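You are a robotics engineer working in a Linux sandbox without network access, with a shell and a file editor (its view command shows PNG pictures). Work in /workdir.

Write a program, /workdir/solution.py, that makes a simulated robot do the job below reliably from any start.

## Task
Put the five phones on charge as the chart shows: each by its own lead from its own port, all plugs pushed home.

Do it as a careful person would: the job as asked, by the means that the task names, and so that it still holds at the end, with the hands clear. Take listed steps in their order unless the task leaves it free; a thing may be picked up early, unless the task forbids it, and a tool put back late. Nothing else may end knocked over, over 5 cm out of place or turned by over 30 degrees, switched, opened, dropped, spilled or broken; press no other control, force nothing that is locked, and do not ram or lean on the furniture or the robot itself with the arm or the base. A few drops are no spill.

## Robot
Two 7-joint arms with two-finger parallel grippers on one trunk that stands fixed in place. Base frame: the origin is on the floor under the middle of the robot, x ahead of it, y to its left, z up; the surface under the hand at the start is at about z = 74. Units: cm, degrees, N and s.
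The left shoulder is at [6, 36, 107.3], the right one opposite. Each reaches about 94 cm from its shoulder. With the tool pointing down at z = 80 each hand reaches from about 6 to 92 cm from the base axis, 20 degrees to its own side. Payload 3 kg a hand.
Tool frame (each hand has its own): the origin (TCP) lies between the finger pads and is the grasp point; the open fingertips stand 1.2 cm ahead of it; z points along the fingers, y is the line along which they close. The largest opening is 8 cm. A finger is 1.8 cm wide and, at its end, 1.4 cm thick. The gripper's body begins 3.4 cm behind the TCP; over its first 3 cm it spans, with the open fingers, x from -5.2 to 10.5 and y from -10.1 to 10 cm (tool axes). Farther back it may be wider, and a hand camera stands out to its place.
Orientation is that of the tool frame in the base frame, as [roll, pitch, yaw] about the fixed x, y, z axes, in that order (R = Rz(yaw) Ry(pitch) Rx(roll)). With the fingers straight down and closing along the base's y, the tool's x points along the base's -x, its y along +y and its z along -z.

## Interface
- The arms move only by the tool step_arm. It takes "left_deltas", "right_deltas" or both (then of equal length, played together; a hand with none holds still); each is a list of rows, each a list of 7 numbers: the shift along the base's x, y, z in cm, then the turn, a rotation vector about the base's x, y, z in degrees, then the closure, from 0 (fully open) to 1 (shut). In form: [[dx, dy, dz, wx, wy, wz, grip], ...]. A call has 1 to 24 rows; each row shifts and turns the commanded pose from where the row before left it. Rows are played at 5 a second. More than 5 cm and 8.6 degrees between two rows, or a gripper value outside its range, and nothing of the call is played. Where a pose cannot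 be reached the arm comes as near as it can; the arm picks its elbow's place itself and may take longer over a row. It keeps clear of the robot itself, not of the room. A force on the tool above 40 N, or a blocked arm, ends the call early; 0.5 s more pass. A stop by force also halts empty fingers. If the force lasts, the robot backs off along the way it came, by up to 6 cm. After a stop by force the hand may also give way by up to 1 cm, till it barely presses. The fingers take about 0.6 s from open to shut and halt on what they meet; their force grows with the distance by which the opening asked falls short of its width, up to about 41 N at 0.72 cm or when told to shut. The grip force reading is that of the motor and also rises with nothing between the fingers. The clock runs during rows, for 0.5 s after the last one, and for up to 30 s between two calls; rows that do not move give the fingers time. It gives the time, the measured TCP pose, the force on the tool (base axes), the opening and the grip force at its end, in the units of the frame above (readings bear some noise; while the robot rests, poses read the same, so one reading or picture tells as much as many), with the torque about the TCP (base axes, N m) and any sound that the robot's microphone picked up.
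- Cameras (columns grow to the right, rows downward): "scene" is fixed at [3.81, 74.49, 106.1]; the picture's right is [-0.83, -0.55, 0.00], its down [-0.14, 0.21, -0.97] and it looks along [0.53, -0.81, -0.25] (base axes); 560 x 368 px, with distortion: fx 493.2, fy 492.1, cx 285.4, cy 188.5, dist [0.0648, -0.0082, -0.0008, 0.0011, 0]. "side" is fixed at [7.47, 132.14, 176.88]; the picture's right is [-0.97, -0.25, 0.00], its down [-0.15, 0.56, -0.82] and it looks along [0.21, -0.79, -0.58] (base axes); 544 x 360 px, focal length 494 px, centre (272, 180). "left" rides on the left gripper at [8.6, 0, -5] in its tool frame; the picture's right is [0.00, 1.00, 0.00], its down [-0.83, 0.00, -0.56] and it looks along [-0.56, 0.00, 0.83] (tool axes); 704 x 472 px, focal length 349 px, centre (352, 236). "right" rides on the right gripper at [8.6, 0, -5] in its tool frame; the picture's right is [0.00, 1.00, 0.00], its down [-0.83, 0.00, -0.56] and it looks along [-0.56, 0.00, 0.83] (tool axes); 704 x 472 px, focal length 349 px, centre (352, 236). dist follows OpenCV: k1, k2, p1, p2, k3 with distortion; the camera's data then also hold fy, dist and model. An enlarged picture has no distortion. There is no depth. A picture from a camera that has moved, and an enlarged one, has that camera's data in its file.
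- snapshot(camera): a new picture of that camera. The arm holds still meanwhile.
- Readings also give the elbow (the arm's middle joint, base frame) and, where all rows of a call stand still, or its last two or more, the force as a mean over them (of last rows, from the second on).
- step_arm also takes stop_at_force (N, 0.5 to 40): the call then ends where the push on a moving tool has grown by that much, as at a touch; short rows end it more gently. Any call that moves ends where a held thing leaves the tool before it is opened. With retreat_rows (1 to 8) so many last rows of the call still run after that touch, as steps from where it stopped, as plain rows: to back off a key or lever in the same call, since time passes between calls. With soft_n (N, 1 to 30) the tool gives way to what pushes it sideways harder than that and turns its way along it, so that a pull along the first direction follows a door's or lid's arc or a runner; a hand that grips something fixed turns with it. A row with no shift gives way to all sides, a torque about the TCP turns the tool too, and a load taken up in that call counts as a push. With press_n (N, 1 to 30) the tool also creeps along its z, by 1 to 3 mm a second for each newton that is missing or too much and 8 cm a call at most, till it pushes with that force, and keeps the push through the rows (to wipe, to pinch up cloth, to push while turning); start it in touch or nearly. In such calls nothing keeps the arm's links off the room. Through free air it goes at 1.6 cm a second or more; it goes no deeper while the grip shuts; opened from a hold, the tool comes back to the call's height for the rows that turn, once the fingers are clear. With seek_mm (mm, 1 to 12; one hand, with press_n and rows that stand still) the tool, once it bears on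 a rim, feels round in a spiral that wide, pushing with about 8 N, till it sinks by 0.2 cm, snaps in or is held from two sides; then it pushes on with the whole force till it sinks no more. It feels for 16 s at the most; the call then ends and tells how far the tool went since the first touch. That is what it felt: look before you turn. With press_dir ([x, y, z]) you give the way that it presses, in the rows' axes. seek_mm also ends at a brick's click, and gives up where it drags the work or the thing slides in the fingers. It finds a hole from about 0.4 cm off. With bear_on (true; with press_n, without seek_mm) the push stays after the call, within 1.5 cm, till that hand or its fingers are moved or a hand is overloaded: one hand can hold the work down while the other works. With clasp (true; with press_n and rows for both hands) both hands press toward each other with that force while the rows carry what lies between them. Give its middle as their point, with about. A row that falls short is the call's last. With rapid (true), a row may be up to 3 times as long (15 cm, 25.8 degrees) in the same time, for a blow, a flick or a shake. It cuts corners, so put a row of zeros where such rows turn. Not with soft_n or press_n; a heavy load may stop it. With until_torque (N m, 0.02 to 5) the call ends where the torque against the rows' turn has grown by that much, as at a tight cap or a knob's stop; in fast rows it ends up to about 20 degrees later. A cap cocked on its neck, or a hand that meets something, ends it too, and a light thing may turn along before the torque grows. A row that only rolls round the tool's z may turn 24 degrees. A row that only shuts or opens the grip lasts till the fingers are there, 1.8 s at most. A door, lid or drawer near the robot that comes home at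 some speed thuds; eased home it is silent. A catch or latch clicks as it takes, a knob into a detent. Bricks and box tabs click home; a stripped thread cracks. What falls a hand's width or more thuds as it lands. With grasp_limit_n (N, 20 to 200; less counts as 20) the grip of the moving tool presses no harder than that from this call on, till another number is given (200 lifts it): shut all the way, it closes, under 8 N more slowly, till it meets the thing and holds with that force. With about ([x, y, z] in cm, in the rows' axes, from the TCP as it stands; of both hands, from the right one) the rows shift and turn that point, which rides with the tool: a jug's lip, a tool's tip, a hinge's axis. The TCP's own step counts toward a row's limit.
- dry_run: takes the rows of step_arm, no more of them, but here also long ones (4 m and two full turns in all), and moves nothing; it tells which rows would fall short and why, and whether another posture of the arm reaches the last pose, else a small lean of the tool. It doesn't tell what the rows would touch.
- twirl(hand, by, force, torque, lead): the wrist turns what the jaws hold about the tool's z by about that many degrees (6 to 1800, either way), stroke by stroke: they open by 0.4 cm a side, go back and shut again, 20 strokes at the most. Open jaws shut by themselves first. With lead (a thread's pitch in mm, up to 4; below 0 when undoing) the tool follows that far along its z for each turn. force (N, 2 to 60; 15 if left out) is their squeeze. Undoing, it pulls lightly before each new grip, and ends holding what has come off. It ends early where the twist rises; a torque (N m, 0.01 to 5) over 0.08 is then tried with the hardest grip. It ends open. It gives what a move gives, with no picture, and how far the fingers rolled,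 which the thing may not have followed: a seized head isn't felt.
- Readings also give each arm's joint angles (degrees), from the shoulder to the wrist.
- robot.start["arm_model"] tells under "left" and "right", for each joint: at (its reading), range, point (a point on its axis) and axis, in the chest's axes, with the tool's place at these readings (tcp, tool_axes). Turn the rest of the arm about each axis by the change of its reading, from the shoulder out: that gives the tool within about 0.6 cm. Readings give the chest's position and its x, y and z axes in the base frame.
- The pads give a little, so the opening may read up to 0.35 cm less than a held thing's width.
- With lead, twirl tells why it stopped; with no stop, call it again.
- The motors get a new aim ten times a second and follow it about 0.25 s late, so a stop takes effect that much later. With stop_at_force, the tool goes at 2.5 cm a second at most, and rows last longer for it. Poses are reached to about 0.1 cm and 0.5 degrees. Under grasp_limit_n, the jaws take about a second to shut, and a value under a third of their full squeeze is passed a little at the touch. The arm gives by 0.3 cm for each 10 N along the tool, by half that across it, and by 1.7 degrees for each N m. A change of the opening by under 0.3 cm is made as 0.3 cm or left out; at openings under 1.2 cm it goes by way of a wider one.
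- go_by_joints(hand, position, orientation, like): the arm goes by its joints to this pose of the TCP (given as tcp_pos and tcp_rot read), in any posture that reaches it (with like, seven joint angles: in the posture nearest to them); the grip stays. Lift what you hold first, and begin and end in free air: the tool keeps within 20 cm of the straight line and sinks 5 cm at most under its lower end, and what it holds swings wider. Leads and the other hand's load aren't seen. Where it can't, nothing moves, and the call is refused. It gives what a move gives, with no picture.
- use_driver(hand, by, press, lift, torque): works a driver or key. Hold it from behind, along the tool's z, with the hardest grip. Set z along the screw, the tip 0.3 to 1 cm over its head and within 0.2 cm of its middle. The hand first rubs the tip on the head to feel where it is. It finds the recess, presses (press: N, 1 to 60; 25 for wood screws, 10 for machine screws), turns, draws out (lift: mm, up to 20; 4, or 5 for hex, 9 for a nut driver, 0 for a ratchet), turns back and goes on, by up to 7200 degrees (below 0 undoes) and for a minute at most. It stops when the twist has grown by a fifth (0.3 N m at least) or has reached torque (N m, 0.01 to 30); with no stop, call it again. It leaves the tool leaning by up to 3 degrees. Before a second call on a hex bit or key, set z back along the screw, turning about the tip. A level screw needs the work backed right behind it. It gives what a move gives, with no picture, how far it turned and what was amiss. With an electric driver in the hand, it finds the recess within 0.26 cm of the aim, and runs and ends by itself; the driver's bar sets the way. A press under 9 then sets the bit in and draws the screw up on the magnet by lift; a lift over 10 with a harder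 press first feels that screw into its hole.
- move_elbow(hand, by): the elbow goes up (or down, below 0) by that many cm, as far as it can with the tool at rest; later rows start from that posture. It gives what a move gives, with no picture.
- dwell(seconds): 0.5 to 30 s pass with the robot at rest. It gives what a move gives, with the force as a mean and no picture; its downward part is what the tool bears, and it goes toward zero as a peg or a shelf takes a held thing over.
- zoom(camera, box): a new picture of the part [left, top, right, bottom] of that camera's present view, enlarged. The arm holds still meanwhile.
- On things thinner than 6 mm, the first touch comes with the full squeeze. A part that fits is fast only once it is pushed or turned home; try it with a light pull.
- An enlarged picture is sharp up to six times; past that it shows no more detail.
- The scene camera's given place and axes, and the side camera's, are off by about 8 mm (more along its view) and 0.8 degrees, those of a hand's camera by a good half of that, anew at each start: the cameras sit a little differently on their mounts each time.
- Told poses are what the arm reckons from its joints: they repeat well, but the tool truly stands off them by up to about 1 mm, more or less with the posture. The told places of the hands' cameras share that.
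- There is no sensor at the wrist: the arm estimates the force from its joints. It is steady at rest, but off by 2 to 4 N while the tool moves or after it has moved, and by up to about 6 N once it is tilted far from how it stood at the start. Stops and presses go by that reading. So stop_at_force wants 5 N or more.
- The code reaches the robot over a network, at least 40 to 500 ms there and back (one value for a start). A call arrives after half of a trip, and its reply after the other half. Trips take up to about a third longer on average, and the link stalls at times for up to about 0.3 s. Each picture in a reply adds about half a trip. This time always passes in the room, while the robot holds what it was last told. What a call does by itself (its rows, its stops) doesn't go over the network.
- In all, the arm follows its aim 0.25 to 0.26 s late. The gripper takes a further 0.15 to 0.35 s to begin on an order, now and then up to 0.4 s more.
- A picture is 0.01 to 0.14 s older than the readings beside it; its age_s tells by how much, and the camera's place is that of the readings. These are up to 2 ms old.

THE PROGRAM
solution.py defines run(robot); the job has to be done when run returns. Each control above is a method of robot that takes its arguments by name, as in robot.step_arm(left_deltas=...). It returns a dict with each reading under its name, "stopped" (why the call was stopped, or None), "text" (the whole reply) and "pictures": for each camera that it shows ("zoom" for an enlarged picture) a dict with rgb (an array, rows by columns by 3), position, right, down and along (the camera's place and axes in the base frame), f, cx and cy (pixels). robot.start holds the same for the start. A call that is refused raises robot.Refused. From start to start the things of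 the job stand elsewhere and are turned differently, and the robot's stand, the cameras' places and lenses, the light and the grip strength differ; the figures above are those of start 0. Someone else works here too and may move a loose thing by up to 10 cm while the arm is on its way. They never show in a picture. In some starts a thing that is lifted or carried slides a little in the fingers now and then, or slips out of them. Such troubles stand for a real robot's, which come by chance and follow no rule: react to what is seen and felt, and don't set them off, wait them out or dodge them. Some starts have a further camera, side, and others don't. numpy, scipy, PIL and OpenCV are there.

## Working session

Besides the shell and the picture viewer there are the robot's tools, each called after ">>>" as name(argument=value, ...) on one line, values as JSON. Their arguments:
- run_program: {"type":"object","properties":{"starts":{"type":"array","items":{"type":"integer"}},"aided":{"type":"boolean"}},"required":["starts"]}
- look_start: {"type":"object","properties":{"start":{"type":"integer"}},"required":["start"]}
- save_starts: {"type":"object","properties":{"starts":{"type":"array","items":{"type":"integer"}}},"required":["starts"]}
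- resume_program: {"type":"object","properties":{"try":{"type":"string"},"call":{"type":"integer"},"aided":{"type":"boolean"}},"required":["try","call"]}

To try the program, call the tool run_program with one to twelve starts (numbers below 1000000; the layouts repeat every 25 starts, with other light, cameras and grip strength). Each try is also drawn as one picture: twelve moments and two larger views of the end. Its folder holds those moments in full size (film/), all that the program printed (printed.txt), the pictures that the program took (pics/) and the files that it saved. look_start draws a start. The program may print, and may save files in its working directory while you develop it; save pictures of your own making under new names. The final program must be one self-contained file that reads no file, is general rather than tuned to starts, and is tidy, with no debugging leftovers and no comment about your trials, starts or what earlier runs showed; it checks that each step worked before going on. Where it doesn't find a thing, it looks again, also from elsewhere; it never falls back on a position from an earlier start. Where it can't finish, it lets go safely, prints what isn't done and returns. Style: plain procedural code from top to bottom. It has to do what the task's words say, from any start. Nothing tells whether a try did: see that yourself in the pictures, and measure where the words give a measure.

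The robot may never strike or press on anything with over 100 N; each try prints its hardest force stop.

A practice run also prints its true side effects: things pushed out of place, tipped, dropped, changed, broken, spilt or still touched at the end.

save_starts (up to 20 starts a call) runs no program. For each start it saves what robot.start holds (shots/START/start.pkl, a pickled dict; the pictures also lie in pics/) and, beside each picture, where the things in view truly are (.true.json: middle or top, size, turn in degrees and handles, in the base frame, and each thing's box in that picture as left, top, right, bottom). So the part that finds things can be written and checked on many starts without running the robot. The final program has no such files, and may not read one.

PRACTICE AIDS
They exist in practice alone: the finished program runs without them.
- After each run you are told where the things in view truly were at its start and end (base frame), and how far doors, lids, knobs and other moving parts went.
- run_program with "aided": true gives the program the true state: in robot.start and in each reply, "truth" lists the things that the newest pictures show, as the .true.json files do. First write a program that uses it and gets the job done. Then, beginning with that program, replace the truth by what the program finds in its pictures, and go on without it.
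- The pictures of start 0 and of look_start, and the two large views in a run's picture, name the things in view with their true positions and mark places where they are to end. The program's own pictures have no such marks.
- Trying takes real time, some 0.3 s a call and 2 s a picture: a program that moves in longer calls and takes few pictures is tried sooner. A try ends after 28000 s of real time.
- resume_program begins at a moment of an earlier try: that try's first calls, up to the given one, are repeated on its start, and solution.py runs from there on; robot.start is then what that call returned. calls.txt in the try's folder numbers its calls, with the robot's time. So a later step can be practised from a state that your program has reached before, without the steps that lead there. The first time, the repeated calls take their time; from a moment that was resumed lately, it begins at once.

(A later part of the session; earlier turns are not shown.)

```bash
cd /workdir && cat base.py > solution.py && cat >> solution.py <<'EOF'
def tr(name):
    for cam in ('left','scene','side'):
        try: r=G.robot.snapshot(camera=cam)
        except Exception: continue
        for t in r['truth']:
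            if t['name']==name: return t
def ptr(tag,name):
    t=tr(name); p,R=pose('left')
    print('   ',tag,np.round(np.array(t['centre'])-p,2),t['centre'],t['yaw'],t['tilt'],t['foot_top_z'])
    return t
def run(robot):
    import time; t0=time.time()
    init(robot)
    off=dict(teal=0,red=8.4,yellow=-34.8,purple=-43.2,grey=-51.6)
    T={t['name']:t for t in robot.start['truth']}
    ph=[n for n in T if 'phone' in n][0]; c=T[ph]['centre']; fx=c[0]-7.3; y0=c[1]-off[ph.split()[0]]-14.9
    name='pink flat plug'
    t=T[name]; c=np.array(t['centre']); yaw=t['yaw']+90
    d=np.array([np.cos(np.radians(yaw)),np.sin(np.radians(yaw)),0]); g=c-0.2*d
    move('right',[40,-45,100],down())
    move('left',[g[0],g[1],81],down(yaw),grip=0.7); move('left',[g[0],g[1],77],down(yaw))
    z=75.65 if y0>12 else 75.3
    move('left',[g[0],g[1],z],speed=0.5); show('pre')
    step('left',[[0,0,0,0,0,0,1.0]]); G.grip['left']=1; show('shut'); ptr('shut',name)
    zoom('left',[352-90,380-60,352+90,380+60],'c1')
    p0,_=pose('left'); move('left',p0+[0,0,6])
    move('left',[fx-8,y0+1.1,81],down(0)); ptr('carried',name)
    dz=z-74.45
    for k,(oy,oz) in enumerate([(0,0),(0.15,0.1),(-0.3,0),(0,-0.3),(0.25,0.25)]):
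        move('left',[fx-3.3,y0+1.1+oy,77.2+dz+oz],down(0),speed=2);move('left',[fx-3.3,y0+1.1+oy,77.2+dz+oz],down(0)); ptr('front %s %s'%(oy,oz),name)
        zoom('left',[352-90,390-60,352+90,390+60],'d%d'%k)
        t1=G.last['t']
        r=step('left',[[0,0,0,0,0,0,1]]*4,press_n=25,seek_mm=5,press_dir=[1,0,0]); show('seek'); print(r['text'][:500].replace('\n','|'))
        ptr('after',name)
        for i in range(8):
            step('left',[[-0.15,0,0,0,0,0,1]]*2); print(G.last['left_force'][0],G.last.get('heard'),end='; ')
        print()
    print(time.time()-t0)
EOF
```

```text
(no output)
```

>>> run_program(starts=[5,9], aided=true)

```text
start 5: the program ran to its end; ended at 88 s after 80 calls; force stops 0; side effects: ch lead pink flat is still touched; picture: runs/008_start5/film.png
truly, at the start (base frame, cm): blue charging lead middle [49.8, 10.3, 74.3]; blue flat plug middle [55.0, -15.3, 74.5], turned -165.0 degrees; blue oval plug middle [47.8, 36.3, 74.4], turned 8.0 degrees; pink charging lead middle [52.2, 0.8, 74.3]; pink flat plug middle [51.3, 27.0, 74.4], turned 0.0 degrees; pink oval plug middle [53.3, -25.3, 74.4], turned -178.0 degrees; white charging lead middle [41.5, 7.1, 74.2]; white flat plug middle [39.2, -19.0, 74.4], turned 175.0 degrees; white oval plug middle [44.1, 33.1, 74.4], turned -5.0 degrees; orange charging lead middle [49.0, -5.0, 74.3]; orange flat plug middle [55.3, 20.3, 74.4], turned -4.0 degrees; orange oval plug middle [44.3, -30.6, 74.4], turned 178.0 degrees; green charging lead middle [45.0, -5.1, 74.2]; green flat plug middle [44.0, 21.1, 74.4], turned -1.0 degrees; green oval plug middle [48.0, -31.0, 74.4], turned -174.0 degrees; teal cased phone middle [68.8, 24.9, 77.2], turned -90.0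 degrees
truly, at the end (base frame, cm): blue charging lead middle [49.5, 10.2, 74.3]; blue flat plug middle [54.8, -15.3, 74.5], turned -158.0 degrees; blue oval plug middle [47.8, 36.3, 74.4], turned 7.0 degrees; pink charging lead middle [49.7, -2.0, 74.9]; pink flat plug middle [58.0, 11.1, 77.2], turned -90.0 degrees; pink oval plug middle [53.2, -25.1, 74.4], turned -178.0 degrees; white charging lead middle [41.5, 7.1, 74.2]; white flat plug middle [39.2, -19.0, 74.4], turned 175.0 degrees; white oval plug middle [44.1, 33.1, 74.4], turned -5.0 degrees; orange charging lead middle [49.0, -5.0, 74.3]; orange flat plug middle [55.3, 20.3, 74.4], turned -4.0 degrees; orange oval plug middle [44.3, -30.6, 74.4], turned 178.0 degrees; green charging lead middle [44.7, -5.1, 74.2]; green flat plug middle [44.0, 21.0, 74.4], turned -2.0 degrees; green oval plug middle [48.0, -31.0, 74.4], turned -174.0 degrees; teal cased phone middle [68.8, 24.9, 77.2], turned -90.0 degrees
_wrist_torque: [-
    after [ 0.23 -0.05 -0.87] [60.3, 11.1, 77.2] -90.0 89 [76.7, 77.7]
2.6 None; 9.5 None; 0.1 pop; 1.2 None; 0.1 None; 0.8 None; 0.1 None; -0.1 None; 
    front 0 -0.3 [ 0.29 -0.05 -0.82] [58.5, 11.1, 76.9] -90.0 91 [76.4, 77.4]
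seek 65.6 [60.11, 11.13, 78.11] [179.3, -2.5, 179.9] F [-2.4, 0.1, -0.4] w 1.49 37.7 stopped in row 4 (left hand): it sank and bears again, or is held from two sides; the commanded pose is now the measured one {'the left tool went since the first touch': [0.95, 0.03, 0.4], 'heard': 'snap', 'stopped in row 4 (left hand)': 'it sank and bears again, or is held from two sides; the commanded pose is now the measured one'}
t: 65.6|left_tcp_pos: [60.11, 11.13, 78.11]|left_tcp_rot: [179.3, -2.5, 179.9]|left_force: [-2.4, 0.1, -0.4]|left_mean force: [-9.8, 1.18, -0.52]|left_wrist_torque: [0.13, -0.05, 0.06]|left_gripper_width: 1.49|left_gripper_force: 37.7|left_joint angles: [10.4, 36.8, 13.9, 113.6, -14.5, 33.8, 33.9]|left_elbow: [30.6, 29.47, 127.79]|right_tcp_pos: [39.96, -44.98, 100.03]|right_tcp_rot: [180.0, 0.0, -179.9]|right_force: [-0.3, 0.5, -1.1]|right_mean force: [-0.55, 0.19, -0.81]|right_wrist_torque: [-
    after [ 0.19 -0.03 -0.91] [60.3, 11.1, 77.2] -90.0 88 [76.7, 77.8]
4.6 None; 8.6 None; 1.2 pop; -0.2 None; 1.1 None; 0.9 None; 1.0 None; 1.1 None; 
    front 0.25 0.25 [ 0.25 -0.1  -0.87] [58.4, 11.3, 77.3] -90.0 91 [76.8, 77.8]
seek 80.3 [60.1, 11.14, 78.15] [179.6, -1.6, -179.8] F [-0.8, 1.2, -1.1] w 1.49 38.3 stopped in row 4 (left hand): it sank and bears again, or is held from two sides; the commanded pose is now the measured one {'the left tool went since the first touch': [0.94, -0.23, 0.0], 'heard': 'snap', 'stopped in row 4 (left hand)': 'it sank and bears again, or is held from two sides; the commanded pose is now the measured one'}
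t: 80.3|left_tcp_pos: [60.1, 11.14, 78.15]|left_tcp_rot: [179.6, -1.6, -179.8]|left_force: [-0.8, 1.2, -1.1]|left_mean force: [-9.38, 1.06, 0.47]|left_wrist_torque: [-0.01, 0.07, 0.19]|left_gripper_width: 1.49|left_gripper_force: 38.3|left_joint angles: [10.8, 36.4, 13.4, 114.4, -14.4, 32.5, 34.3]|left_elbow: [30.39, 29.4, 128.01]|right_tcp_pos: [39.96, -44.98, 100.03]|right_tcp_rot: [180.0, 0.0, -179.9]|right_force: [-0.8, 0.4, 0.1]|right_mean force: [-0.25, 0.23, -0.55]|right_wrist_torque: [-0
    after [ 0.2  -0.04 -0.85] [60.3, 11.1, 77.3] -90.0 88 [76.7, 77.8]
5.3 None; 10.5 None; 1.4 pop; -0.2 None; -1.0 None; 0.6 None; 1.5 None; -0.6 None; 
186.16807985305786

start 9: the program ran to its end; ended at 109 s after 80 calls; force stops 1, the hardest at 40 N; side effects: ch lead pink flat is still touched; picture: runs/008_start9/film.png
truly, at the start (base frame, cm): blue charging lead middle [55.3, 13.5, 74.3]; blue flat plug middle [52.0, -12.4, 74.4], turned 173.0 degrees; blue oval plug middle [58.4, 39.3, 74.4], turned -6.0 degrees; pink charging lead middle [55.8, 5.4, 74.2]; pink flat plug middle [55.9, 31.7, 74.4], turned 0.0 degrees; pink oval plug middle [55.5, -20.8, 74.4], turned 179.0 degrees; white charging lead middle [46.6, -1.1, 74.3]; white flat plug middle [47.6, -27.2, 74.4], turned -175.0 degrees; white oval plug middle [44.4, 24.8, 74.4], turned 3.0 degrees; orange charging lead middle [49.7, 6.8, 74.3]; orange flat plug middle [49.7, 32.7, 74.4], turned -6.0 degrees; orange oval plug middle [49.6, -19.1, 74.4], turned 178.0 degrees; green charging lead middle [49.1, 15.5, 74.2]; green flat plug middle [54.6, 41.2, 74.4], turned -12.0 degrees; green oval plug middle [44.0, -10.0, 74.4], turned 174.0 degrees; purple cased phone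 middle [73.8, -13.3, 77.2], turned -90.0 degrees
truly, at the end (base frame, cm): blue charging lead middle [55.2, 13.5, 74.3]; blue flat plug middle [52.0, -12.5, 74.4], turned 173.0 degrees; blue oval plug middle [58.4, 39.4, 74.4], turned -6.0 degrees; pink charging lead middle [55.7, 1.6, 74.8]; pink flat plug middle [63.0, 16.1, 77.2], turned -90.0 degrees; pink oval plug middle [55.4, -22.3, 74.4], turned 166.0 degrees; white charging lead middle [46.6, -1.1, 74.3]; white flat plug middle [47.6, -27.2, 74.4], turned -175.0 degrees; white oval plug middle [44.4, 24.8, 74.4], turned 3.0 degrees; orange charging lead middle [49.7, 6.6, 74.3]; orange flat plug middle [49.7, 32.7, 74.4], turned -6.0 degrees; orange oval plug middle [49.6, -19.4, 74.4], turned 178.0 degrees; green charging lead middle [49.1, 15.5, 74.2]; green flat plug middle [54.6, 41.2, 74.4], turned -12.0 degrees; green oval plug middle [44.0, -10.0, 74.4], turned 174.0 degrees; teal cased phone middle [73.8, 29.9, 77.2], turned -90.0 degrees
4.4 None; 8.5 None; -0.6 pop; 0.1 None; -1.4 None; 0.1 None; -0.5 None; 0.2 None; 
    front 0 -0.3 [-0.02 -0.02 -1.18] [63.2, 16.1, 76.9] -90.0 90 [76.4, 77.3]
seek 83.6 [65.35, 16.12, 78.42] [179.5, -3.0, 179.6] F [-2.0, 1.7, 1.3] w 1.47 32.5 stopped in row 4 (left hand): it sank and bears again, or is held from two sides; the commanded pose is now the measured one {'the left tool went since the first touch': [0.98, 0.03, 0.36], 'heard': 'snap', 'stops so far': '1, the hardest at 40 N', 'stopped in row 4 (left hand)': 'it sank and bears again, or is held from two sides; the commanded pose is now the measured one'}
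t: 83.6|left_tcp_pos: [65.35, 16.12, 78.42]|left_tcp_rot: [179.5, -3.0, 179.6]|left_force: [-2.0, 1.7, 1.3]|left_mean force: [-8.87, 1.84, 1.47]|left_wrist_torque: [-0.28, -0.09, -0.03]|left_gripper_width: 1.47|left_gripper_force: 32.5|left_joint angles: [0.6, 41.2, 18.5, 105.9, -18.9, 39.0, 29.9]|left_elbow: [32.7, 33.1, 125.9]|right_tcp_pos: [40.78, -44.07, 100.14]|right_tcp_rot: [179.9, 0.3, -179.5]|right_force: [-0.7, 0.5, -2.3]|right_mean force: [-0.76, 0.26, -2.26]|right_wrist_torque: [-0.
    after [-0.05 -0.02 -1.22] [65.3, 16.1, 77.2] -90.0 89 [76.7, 77.7]
6.7 None; 10.0 None; 0.6 pop; 0.6 None; -0.2 None; 0.3 None; 1.0 None; 0.3 None; 
    front 0.25 0.25 [ 0.08 -0.04 -1.28] [63.3, 16.4, 77.4] -90.0 92 [76.9, 78.0]
seek 100.4 [65.38, 16.15, 78.46] [179.8, -3.0, -179.9] F [-3.7, 2.1, -0.9] w 1.47 32.6 stopped in row 4 (left hand): it sank and bears again, or is held from two sides; the commanded pose is now the measured one {'the left tool went since the first touch': [1.01, -0.21, -0.1], 'heard': 'snap', 'stops so far': '1, the hardest at 40 N', 'stopped in row 4 (left hand)': 'it sank and bears again, or is held from two sides; the commanded pose is now the measured one'}
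t: 100.4|left_tcp_pos: [65.38, 16.15, 78.46]|left_tcp_rot: [179.8, -3.0, -179.9]|left_force: [-3.7, 2.1, -0.9]|left_mean force: [-10.49, 3.27, 1.13]|left_wrist_torque: [-0.15, -0.17, 0.08]|left_gripper_width: 1.47|left_gripper_force: 32.6|left_joint angles: [0.7, 41.1, 18.3, 105.9, -18.1, 38.9, 29.7]|left_elbow: [32.61, 33.08, 125.99]|right_tcp_pos: [40.78, -44.07, 100.14]|right_tcp_rot: [179.9, 0.3, -179.5]|right_force: [0.7, 0.4, -1.9]|right_mean force: [-0.66, 0.18, -2.22]|right_wrist_torque:
    after [-0.08 -0.05 -1.16] [65.3, 16.1, 77.3] -90.0 87 [76.7, 77.8]
2.9 None; 6.7 None; -1.2 pop; -1.2 None; -0.4 None; 1.0 None; 1.0 None; 0.5 None; 
204.35833168029785
```

```bash
cd /workdir && for s in 5 9; do grep -v '^t: ' runs/008_start$s/printed.txt | cut -c1-330 | sed 's/the commanded pose is now the measured one//g; s/.stopped in row.*//' ; done; grep -h '^seek' runs/008_start*/printed.txt | grep -o "touch': [^]]*\], 'heard': '[a-z]*'"
```

```text
pre 7.5 [51.24, 26.79, 75.33] [-180.0, -0.3, -90.1] F [-0.5, 1.7, -1.7] w 2.44 0.1 None {}
shut 8.6 [51.24, 26.8, 75.33] [-180.0, -0.3, -90.1] F [-0.6, 1.7, -1.8] w 1.49 37.7 None {}
    shut [ 0.06  0.2  -0.83] [51.3, 27.0, 74.5] 0.0 90 [74.0, 74.9]
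    carried [ 0.24 -0.06 -0.87] [53.8, 11.0, 80.2] -90.0 91 [79.7, 80.7]
    front 0 0 [ 0.29 -0.04 -0.81] [58.5, 11.1, 77.3] -90.0 91 [76.8, 77.7]
seek 19.4 [60.07, 11.15, 78.11] [179.3, -2.3, 179.9] F [-2.9, 3.3, 0.8] w 1.49 37.6
    after [ 0.23 -0.05 -0.81] [60.3, 11.1, 77.3] -90.0 88 [76.7, 77.8]
3.5 None; 9.8 None; -0.5 pop; 2.4 None; 1.9 None; 0.6 None; 1.1 None; 1.5 None; 
    front 0.15 0.1 [ 0.23  0.   -0.81] [58.5, 11.3, 77.3] -90.0 90 [76.8, 77.7]
seek 34.3 [60.05, 11.16, 78.12] [179.5, -2.2, 179.8] F [-2.0, 2.0, -2.5] w 1.49 37.8
    after [ 0.25 -0.06 -0.82] [60.3, 11.1, 77.3] -90.0 88 [76.7, 77.8]
4.3 None; 9.6 None; -0.7 pop; 1.2 None; 1.9 None; 0.5 None; 2.5 None; -0.1 None; 
    front -0.3 0 [ 0.32 -0.05 -0.91] [58.5, 10.7, 77.2] -90.0 90 [76.8, 77.7]
seek 49.7 [60.07, 11.15, 78.07] [180.0, -2.0, -179.9] F [-4.4, 1.7, 1.1] w 1.49 38.2
    after [ 0.23 -0.05 -0.87] [60.3, 11.1, 77.2] -90.0 89 [76.7, 77.7]
2.6 None; 9.5 None; 0.1 pop; 1.2 None; 0.1 None; 0.8 None; 0.1 None; -0.1 None; 
    front 0 -0.3 [ 0.29 -0.05 -0.82] [58.5, 11.1, 76.9] -90.0 91 [76.4, 77.4]
seek 65.6 [60.11, 11.13, 78.11] [179.3, -2.5, 179.9] F [-2.4, 0.1, -0.4] w 1.49 37.7
    after [ 0.19 -0.03 -0.91] [60.3, 11.1, 77.2] -90.0 88 [76.7, 77.8]
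4.6 None; 8.6 None; 1.2 pop; -0.2 None; 1.1 None; 0.9 None; 1.0 None; 1.1 None; 
    front 0.25 0.25 [ 0.25 -0.1  -0.87] [58.4, 11.3, 77.3] -90.0 91 [76.8, 77.8]
seek 80.3 [60.1, 11.14, 78.15] [179.6, -1.6, -179.8] F [-0.8, 1.2, -1.1] w 1.49 38.3
    after [ 0.2  -0.04 -0.85] [60.3, 11.1, 77.3] -90.0 88 [76.7, 77.8]
5.3 None; 10.5 None; 1.4 pop; -0.2 None; -1.0 None; 0.6 None; 1.5 None; -0.6 None; 
186.16807985305786
stopped
pre 8.3 [55.92, 31.55, 75.68] [-179.6, 0.0, -90.4] F [-0.2, 0.5, -0.8] w 2.42 0.1 None {'stops so far': '1, the hardest at 40 N'}
shut 9.4 [55.91, 31.54, 75.68] [-179.6, 0.0, -90.4] F [-0.1, 0.5, -0.9] w 1.47 32.6 None {'stops so far': '1, the hardest at 40 N'}
    shut [-0.01  0.16 -1.18] [55.9, 31.7, 74.5] 0.0 90 [74.0, 74.9]
    carried [ 0.11 -0.07 -1.21] [58.7, 16.0, 79.9] -90.0 90 [79.4, 80.4]
    front 0 0 [ 0.12 -0.06 -1.14] [63.3, 16.1, 77.2] -90.0 90 [76.7, 77.6]
seek 23.9 [65.25, 16.15, 78.5] [179.6, -3.5, -180.0] F [-0.7, 1.2, 2.8] w 1.47 32.2
    after [ 0.05 -0.05 -1.2 ] [65.3, 16.1, 77.3] -90.0 87 [76.7, 77.8]
6.0 None; 9.5 None; 1.4 pop; 0.6 None; -0.5 None; -0.4 None; -1.4 None; -1.6 None; 
    front 0.15 0.1 [ 0.18 -0.01 -1.18] [63.4, 16.3, 77.3] -90.0 91 [76.8, 77.8]
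seek 47.9 [64.97, 16.1, 78.61] [-179.7, -3.2, -178.2] F [-0.1, 3.8, -2.4] w 1.47 32.5
    after [ 0.03  0.   -1.21] [65.0, 16.1, 77.4] -88.0 84 [76.7, 78.1]
8.5 None; 14.7 None; -0.8 None; 0.5 None; 0.0 None; -1.6 None; -0.8 None; -0.4 None; 
    front -0.3 0 [ 0.07 -0.05 -1.25] [63.2, 15.8, 77.1] -90.0 87 [76.6, 77.7]
seek 65.6 [65.33, 16.11, 78.5] [179.3, -3.1, -179.8] F [-2.7, 2.3, 0.8] w 1.47 33.2
    after [-0.03 -0.01 -1.2 ] [65.3, 16.1, 77.3] -90.0 87 [76.7, 77.8]
4.4 None; 8.5 None; -0.6 pop; 0.1 None; -1.4 None; 0.1 None; -0.5 None; 0.2 None; 
    front 0 -0.3 [-0.02 -0.02 -1.18] [63.2, 16.1, 76.9] -90.0 90 [76.4, 77.3]
seek 83.6 [65.35, 16.12, 78.42] [179.5, -3.0, 179.6] F [-2.0, 1.7, 1.3] w 1.47 32.5
    after [-0.05 -0.02 -1.22] [65.3, 16.1, 77.2] -90.0 89 [76.7, 77.7]
6.7 None; 10.0 None; 0.6 pop; 0.6 None; -0.2 None; 0.3 None; 1.0 None; 0.3 None; 
    front 0.25 0.25 [ 0.08 -0.04 -1.28] [63.3, 16.4, 77.4] -90.0 92 [76.9, 78.0]
seek 100.4 [65.38, 16.15, 78.46] [179.8, -3.0, -179.9] F [-3.7, 2.1, -0.9] w 1.47 32.6
    after [-0.08 -0.05 -1.16] [65.3, 16.1, 77.3] -90.0 87 [76.7, 77.8]
2.9 None; 6.7 None; -1.2 pop; -1.2 None; -0.4 None; 1.0 None; 1.0 None; 0.5 None; 
204.35833168029785
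touch': [0.82, 0.04, 0.06], 'heard': 'snap'
touch': [0.71, -0.04, 0.07], 'heard': 'snap'
touch': [0.95, 0.35, 0.12], 'heard': 'snap'
touch': [0.95, 0.03, 0.4], 'heard': 'snap'
touch': [0.94, -0.23, 0.0], 'heard': 'snap'
touch': [0.77, 0.03, 0.07], 'heard': 'snap'
touch': [1.01, 0.32, 0.19], 'heard': 'snap'
touch': [0.98, 0.03, 0.36], 'heard': 'snap'
touch': [1.01, -0.21, -0.1], 'heard': 'snap'
```

```bash
cd /workdir && python3 pk.py view/a.png 3 0.7 runs/008_start5/{c1,d0,d4}.pkl runs/008_start9/{c1,d0,d3}.pkl; cat runs/008_start9/calls.txt | cut -c1-200 | head -30
```

```text
1 2.8 s step_arm
2 5.9 s step_arm
3 7.0 s step_arm
4 8.3 s step_arm
5 9.4 s step_arm
6 9.6 s snapshot
7 9.8 s zoom
8 11.0 s step_arm
9 14.3 s step_arm
10 14.5 s snapshot
11 15.9 s step_arm
12 16.8 s step_arm
13 17.0 s snapshot
14 17.3 s zoom
15 23.9 s step_arm
16 24.1 s snapshot
17 25.3 s step_arm
18 26.4 s step_arm
19 27.5 s step_arm
20 28.5 s step_arm
21 29.6 s step_arm
22 30.7 s step_arm
23 31.8 s step_arm
24 32.9 s step_arm
25 33.8 s step_arm
26 34.6 s step_arm
27 34.8 s snapshot
28 35.1 s zoom
29 47.9 s step_arm
30 48.1 s snapshot
```

View /workdir/view/a.png

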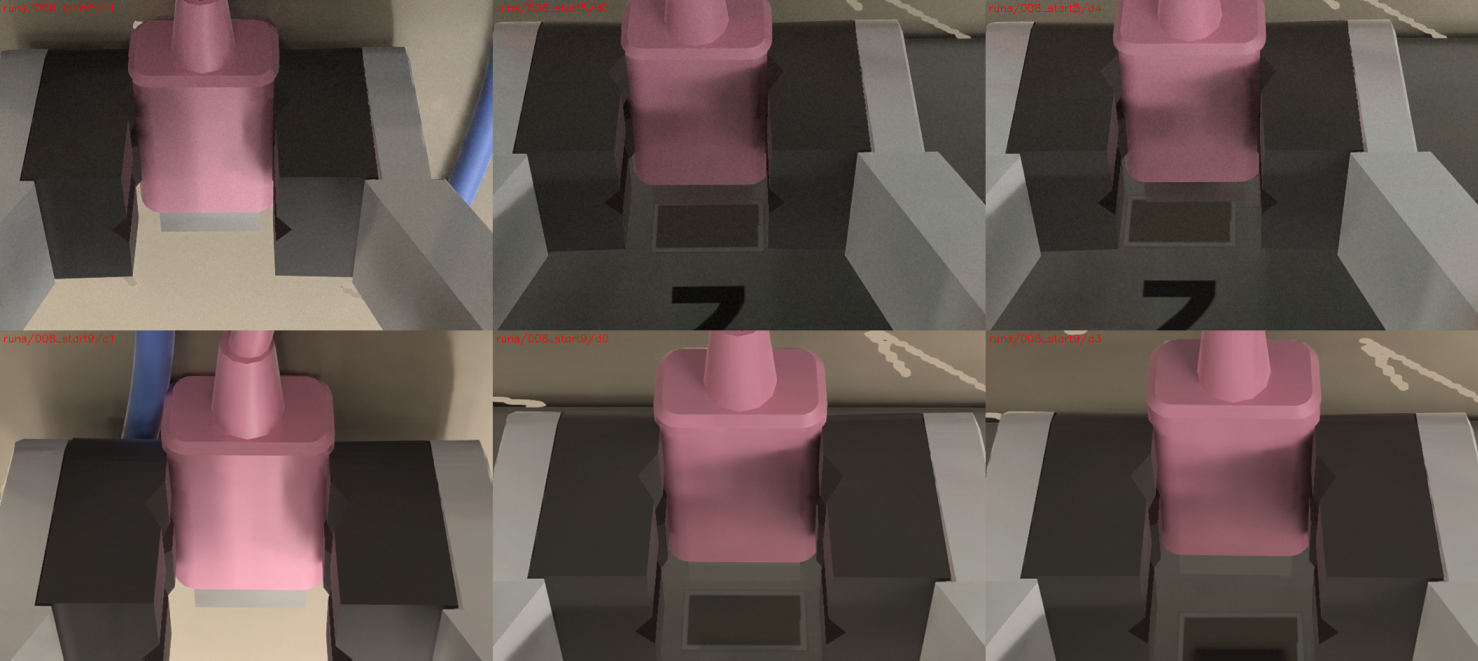

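```bash
cd /workdir && python3 - <<'EOF'
import re
s=open('src/a_head.py').read()
s=s.replace('''def camera_over(place, pitch=-34.0):
    """Tool pose that puts the hand's camera at place; by default it looks straight down."""
    turn = hand_turn(0.0, pitch)
    return np.asarray(place, float) - turn.apply(CAMERA_AT), turn
''','''def pose_at(place, yaw=0.0, pitch=0.0, roll=0.0):
    """A pose, of a hand or of a plug: [x, y, z, yaw, pitch, roll]."""
    return np.array([*place, yaw, pitch, roll], float)


def raised(pose, z):
    return np.array([pose[0], pose[1], z, *pose[3:]])


def camera_over(place, pitch=-34.0):
    """Hand pose that puts its camera at place; by default the camera looks straight down."""
    return pose_at(np.asarray(place, float) - hand_turn(0.0, pitch).apply(CAMERA_AT), 0.0, pitch)
''')
s=s.replace('import cv2\n','from types import SimpleNamespace\n\nimport cv2\n')
open('src/a_head.py','w').write(s)
EOF
cat > src/b_motion.py <<'EOF'


# ---------------------------------------------------------------- moving and looking

def hand_pose(job, hand):
    turn = Rotation.from_euler("xyz", job.reading[hand + "_tcp_rot"], degrees=True) * hand_turn().inv()
    roll, drop, yaw = turn.as_euler("xyz", degrees=True)
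    return pose_at(job.reading[hand + "_tcp_pos"], yaw, -drop, roll)


def rows_through(job, hand, goals, pace, swing):
    """Rows that take a hand through the goal poses, at most pace cm and swing degrees each."""
    rows, start = [], hand_pose(job, hand)
    for goal in goals:
        count = max(np.linalg.norm(goal[:3] - start[:3]) / pace, np.abs(goal[3:] - start[3:]).sum() / swing, 1)
        way = np.linspace(start, goal, int(np.ceil(count)) + 1)
        for a, b in zip(way, way[1:]):
            turn = (hand_turn(*b[3:]) * hand_turn(*a[3:]).inv()).as_rotvec(degrees=True)
            rows.append([float(value) for value in (*(b[:3] - a[:3]), *turn, job.closure[hand])])
        start = goal
    return rows


def still_row(job, hand):
    return [0.0] * 6 + [float(job.closure[hand])]


def play(job, rows, **options):
    """Plays the hands' rows together; True unless a call was stopped."""
    count = max(map(len, rows.values()))
    rows = {hand: own + [still_row(job, hand)] * (count - len(own)) for hand, own in rows.items()}
    for first in range(0, count, 24):
        job.reading = job.robot.step_arm(**{hand + "_deltas": own[first:first + 24] for hand, own in rows.items()},
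                                         **options)
        if job.reading["stopped"]:
            return False
    return True


def move(job, hand, *goals, pace=4.5, **options):
    """Moves a hand through the goal poses; True if it stands at the last one."""
    if not play(job, {hand: rows_through(job, hand, goals, pace, 8.4)}, **options):
        return False
    miss = hand_pose(job, hand) - goals[-1]
    return np.linalg.norm(miss[:3]) < 0.5 and np.abs(miss[3:]).max() < 3.0


def move_both(job, goals):
    return play(job, {hand: rows_through(job, hand, goals[hand], 4.5, 8.4) for hand in goals})


def reaches(job, hand, *goals):
    rows = rows_through(job, hand, goals, 200.0, 90.0)
    return "fall short" not in job.robot.dry_run(**{hand + "_deltas": rows})["text"]


def set_opening(job, hand, opening):
    """Opens or shuts the fingers where they are; gives the opening that they come to."""
    job.closure[hand] = 1.0 - opening / FULL_OPENING
    play(job, {hand: [still_row(job, hand)]})
    return job.reading[hand + "_gripper_width"]


def picture(job, hand, around=None, size=None):
    """A picture of a hand's camera with its mount error taken out; enlarged to size cm about a point if given."""
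    if around is None:
        pic = dict(job.robot.snapshot(camera=hand)["pictures"][hand])
    else:
        pose, lens = hand_pose(job, hand), job.lens[hand]
        turn = hand_turn(*pose[3:])
        view = dict(lens, position=pose[:3] + turn.apply(CAMERA_AT), **dict(zip(AXES, turn.apply(CAMERA_AXES))))
        view = corrected(view, job.mount[hand])
        depth = (around - view["position"]) @ view["along"]
        half = np.minimum(np.array([0.75, 0.5]) * size * lens["f"] / depth, lens["size"] / 2)
        middle = np.clip(project(view, around), half, lens["size"] - half)
        box = [int(round(value)) for value in (*(middle - half), *(middle + half))]
        pic = dict(job.robot.zoom(camera=hand, box=box)["pictures"]["zoom"])
    pic["table"] = job.table[hand]
    return corrected(pic, job.mount[hand])


def corrected(pic, error):
    right, down, along = (np.asarray(pic[axis], float) for axis in AXES)
    return dict(pic, position=pic["position"] + error[0] * right + error[1] * down + error[2] * along,
                right=right + error[3] * down, down=down - error[3] * right, along=along)


def calibrate(job, hand):
    """Finds how a hand's camera sits on its mount from its open pads, seen against the bare table."""
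    f, cx, cy = (job.lens[hand][key] for key in ("f", "cx", "cy"))
    pads = []
    for side in (-1, 1):
        left, top = int(cx + side * 0.42 * f - 0.26 * f), int(cy + 0.24 * f)
        box = [left, top, left + int(0.52 * f), top + int(0.35 * f)]
        pads.append(job.robot.zoom(camera=hand, box=box)["pictures"]["zoom"])
    return mount_error(*pads)
EOF
python3 - <<'EOF'
s=open('/workdir/src/a_head.py').read()
s=s.replace('''TIP = 1.2
''','''CAMERA_AXES = np.array([[0.0, 1.0, 0.0], [-0.829, 0.0, -0.559], [-0.559, 0.0, 0.829]])
AXES = ("right", "down", "along")
TIP = 1.2
''')
open('/workdir/src/a_head.py','w').write(s)
import pickle,numpy as np
st=pickle.load(open('/workdir/shots/0/start.pkl','rb'))
p=st['pictures']['left']; print({k:v for k,v in p.items() if k!='rgb'}); print(st['left_tcp_pos'],st['left_tcp_rot'])
p=pickle.load(open('/workdir/runs/008_start5/c1.pkl','rb')); print({k:v for k,v in p.items() if k not in('rgb','reading')},p['rgb'].shape, p['reading'].keys())
EOF
cat > exp1.py <<'EOF'

import pickle, time
def keep(name, pic, **extra):
    d=dict(pic); d.update(extra); d['rgb']=np.ascontiguousarray(pic['rgb']); pickle.dump(d, open(name+'.pkl','wb'))
class Spy:
    def __init__(s, robot): s.r=robot; s.truth={}; s.Refused=robot.Refused; s.start=robot.start
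    def __getattr__(s, n):
        f=getattr(s.r,n)
        def g(**k):
            r=f(**k)
            if n in('snapshot','zoom'):
                s.last={t['name']:t for t in r.get('truth') or []}; s.truth.update(s.last)
            if r.get('heard'): print('      heard',r['heard'],r.get('t'))
            if r.get('stopped') and 'seek_mm' not in k: print('      stopped',r['stopped'][:110],r.get('t'))
            return r
        return g
def run(robot):
    t0=time.time()
    spy=Spy(robot)
    job=SimpleNamespace(robot=spy,reading=robot.start,closure={h:0.0 for h in HANDS},mount={h:np.zeros(4) for h in HANDS},table={h:np.ones(3) for h in HANDS},lens={})
    for h in HANDS:
        p=robot.start['pictures'][h]; job.lens[h]=dict(f=p['f'],cx=p['cx'],cy=p['cy'],size=np.array(p['rgb'].shape[1::-1],float))
    off=dict(teal=0,red=8.4,yellow=-34.8,purple=-43.2,grey=-51.6)
    T={t['name']:t for t in robot.start['truth']}
    ph=[n for n in T if 'phone' in n][0]; c=T[ph]['centre']; fx=c[0]-7.3; y0=c[1]-off[ph.split()[0]]-14.9
    print('front',fx,y0)
    SY={('blue','flat'):4.7,('pink','flat'):1.1,('white','flat'):-2.5,('orange','flat'):-6.1,('green','flat'):-9.7,('blue','oval'):14.9,('white','oval'):23.3,('pink','oval'):-19.9,('green','oval'):-28.3,('orange','oval'):-36.7}
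    move_both(job,{'left':[camera_over([fx-20,y0+20,102])],'right':[camera_over([fx-20,y0-28,102])]})
    for h in HANDS:
        e=calibrate(job,h); print(h,e)
        if e is not None: job.mount[h]=e
    over={'left':camera_over([fx-8,y0+16,110]),'right':camera_over([fx-8,y0-28,110])}
    park={'left':pose_at([38,42,108]),'right':pose_at([38,-36,108])}
    todo=[(c,'flat') for c in ('blue','white','green','orange','pink')]+[(c,'oval') for c in ('pink','green','orange','blue','white')]
    n=0; done=[]
    while n<14:
        job.closure={h:0.0 for h in HANDS}
        move_both(job,{h:[over[h]] for h in HANDS}); spy.truth={}
        for h in HANDS:
            pic=picture(job,h)
            if n==0: job.table[h]=table_colour(pic); pic['table']=job.table[h]
            keep(f'o{n:02d}_{h}',pic,truth=spy.last,fx=fx,y0=y0,done=list(done))
        pick=None
        for col,kind in todo:
            t=spy.truth.get(f'{col} {kind} plug')
            if t is None: continue
            c=np.array(t['centre']); yaw=wrap(t['yaw']+90); g=c-(0.3 if kind=='flat' else 0.2)*heading(yaw)
            if c[0]-fx>-3.7 and -42<c[1]-y0<29: continue
            if c[0]-fx>-10.5 and -17<c[1]-y0<12: continue
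            if abs(yaw)>150: continue
            sock=np.array([fx,y0+SY[col,kind],SOCKET_Z])
            hands=sorted(HANDS,key=lambda h:-SIDE[h]*(c[1]+sock[1]))
            for h in hands:
                if max(np.hypot(*(q[:2]-[6,36*SIDE[h]])) for q in (c,sock-[1.5,0,0]))<79.5: pick=(col,kind,h,t,c,yaw,g,sock); break
            if pick: break
        if not pick: break
        col,kind,h,t,c,yaw,g,sock=pick; o='left' if h=='right' else 'right'; name=f'{col} {kind} plug'
        job.closure[h]=0.7
        move_both(job,{o:[park[o]],h:[pose_at([g[0],g[1],95],yaw*0.5),pose_at([*(g+4.6*heading(yaw))[:2],TABLE+12.5],yaw)]})
        keep(f'a{n:02d}',picture(job,h,c,9.0),truth=spy.last,name=name,hand=hand_pose(job,h),fx=fx,y0=y0)
        move(job,h,pose_at([g[0],g[1],TABLE+6],yaw))
        keep(f'b{n:02d}',picture(job,h,c,7.0),truth=spy.last,name=name,hand=hand_pose(job,h),fx=fx,y0=y0)
        move(job,h,pose_at([g[0],g[1],TABLE+2.6],yaw))
        ok=move(job,h,pose_at([g[0],g[1],TABLE+1.32],yaw),pace=0.3,stop_at_force=6)
        zg=hand_pose(job,h)[2]
        w=set_opening(job,h,0.0)
        p=hand_pose(job,h)
        print(n,col,kind,h,np.round(c-[fx,y0,74],1),yaw,t['tilt'],t['foot_top_z'],'z',zg,'w',w,'t',job.reading['t'])
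        n+=1
        if abs(w-PLUGS[kind]['width']+0.12)>0.12:
            set_opening(job,h,2.4); move(job,h,raised(p,90)); todo.remove((col,kind)); todo.append((col,kind)); continue
        dz=zg-TABLE-PLUGS[kind]['height']/2
        pre=pose_at([fx-3.5,sock[1],SOCKET_Z+dz])
        ok=move(job,h,raised(p,82),pose_at([min(p[0],fx-8)*0.5+(fx-8)*0.5,(p[1]+sock[1])/2,82],yaw/2),raised(pre,82)-[1,0,0,0,0,0],pre,pace=3)
        move(job,h,pre)
        keep(f'c{n-1:02d}',picture(job,h,pre[:3]+[0.3,0,-dz],4.2),truth=spy.last,name=name,hand=hand_pose(job,h),fx=fx,y0=y0,sock=sock)
        tt=spy.last.get(name)
        if tt: print('    held',np.round(np.array(tt['centre'])-hand_pose(job,h)[:3],2),tt['tilt'],job.reading[h+'_gripper_width'])
        t1=job.reading['t']
        play(job,{h:[still_row(job,h)]*3},press_n=25,seek_mm=5,press_dir=[1,0,0])
        r=job.reading; print('    seek',round(r['t']-t1,1),np.round(hand_pose(job,h)-pose_at(sock),2),r.get(f'the {h} tool went since the first touch'),(r['stopped'] or '')[32:70])
        set_opening(job,h,w+0.55)
        p=hand_pose(job,h); move(job,h,raised(p,82),raised(p,92)-[4,0,0,0,0,0])
        todo.remove((col,kind)); done.append((col,kind))
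    for (col,kind),y in SY.items():
        t=spy.truth.get(f'{col} {kind} plug'); print(col,kind,None if t is None else (np.round(np.array(t['centre'])-[fx,y0+y,77.2],1),t['yaw']+90),end='; ')
    print('\nleft',todo,job.reading['t'],round(time.time()-t0))
EOF
cat src/a_head.py src/b_motion.py src/c_fixed.py exp1.py > solution.py; python3 -c "import ast;ast.parse(open('solution.py').read())"
```

```text
{'position': array([ 46.98,  18.73, 109.93]), 'right': array([9.0e-04, 1.0e+00, 1.1e-03]), 'down': array([ 0.8282, -0.0013,  0.5605]), 'along': array([ 5.605e-01,  3.000e-04, -8.282e-01]), 'f': 348.7, 'cx': 352.0, 'cy': 236.0, 'age_s': 0.047}
[55.53, 18.72, 104.87] [180.0, 0.0, 180.0]
{'position': array([51.21, 18.29, 80.41]), 'right': array([-1.e+00,  1.e-03, -4.e-04]), 'down': array([6.000e-04, 8.299e-01, 5.578e-01]), 'along': array([ 0.0009,  0.5578, -0.8299]), 'f': 1363.7, 'cx': 352.0, 'cy': -327.2, 'age_s': 0.048} (472, 704, 3) dict_keys(['stopped', '3.91 times; it has an f, cx and cy of its own', 'truth'])
```

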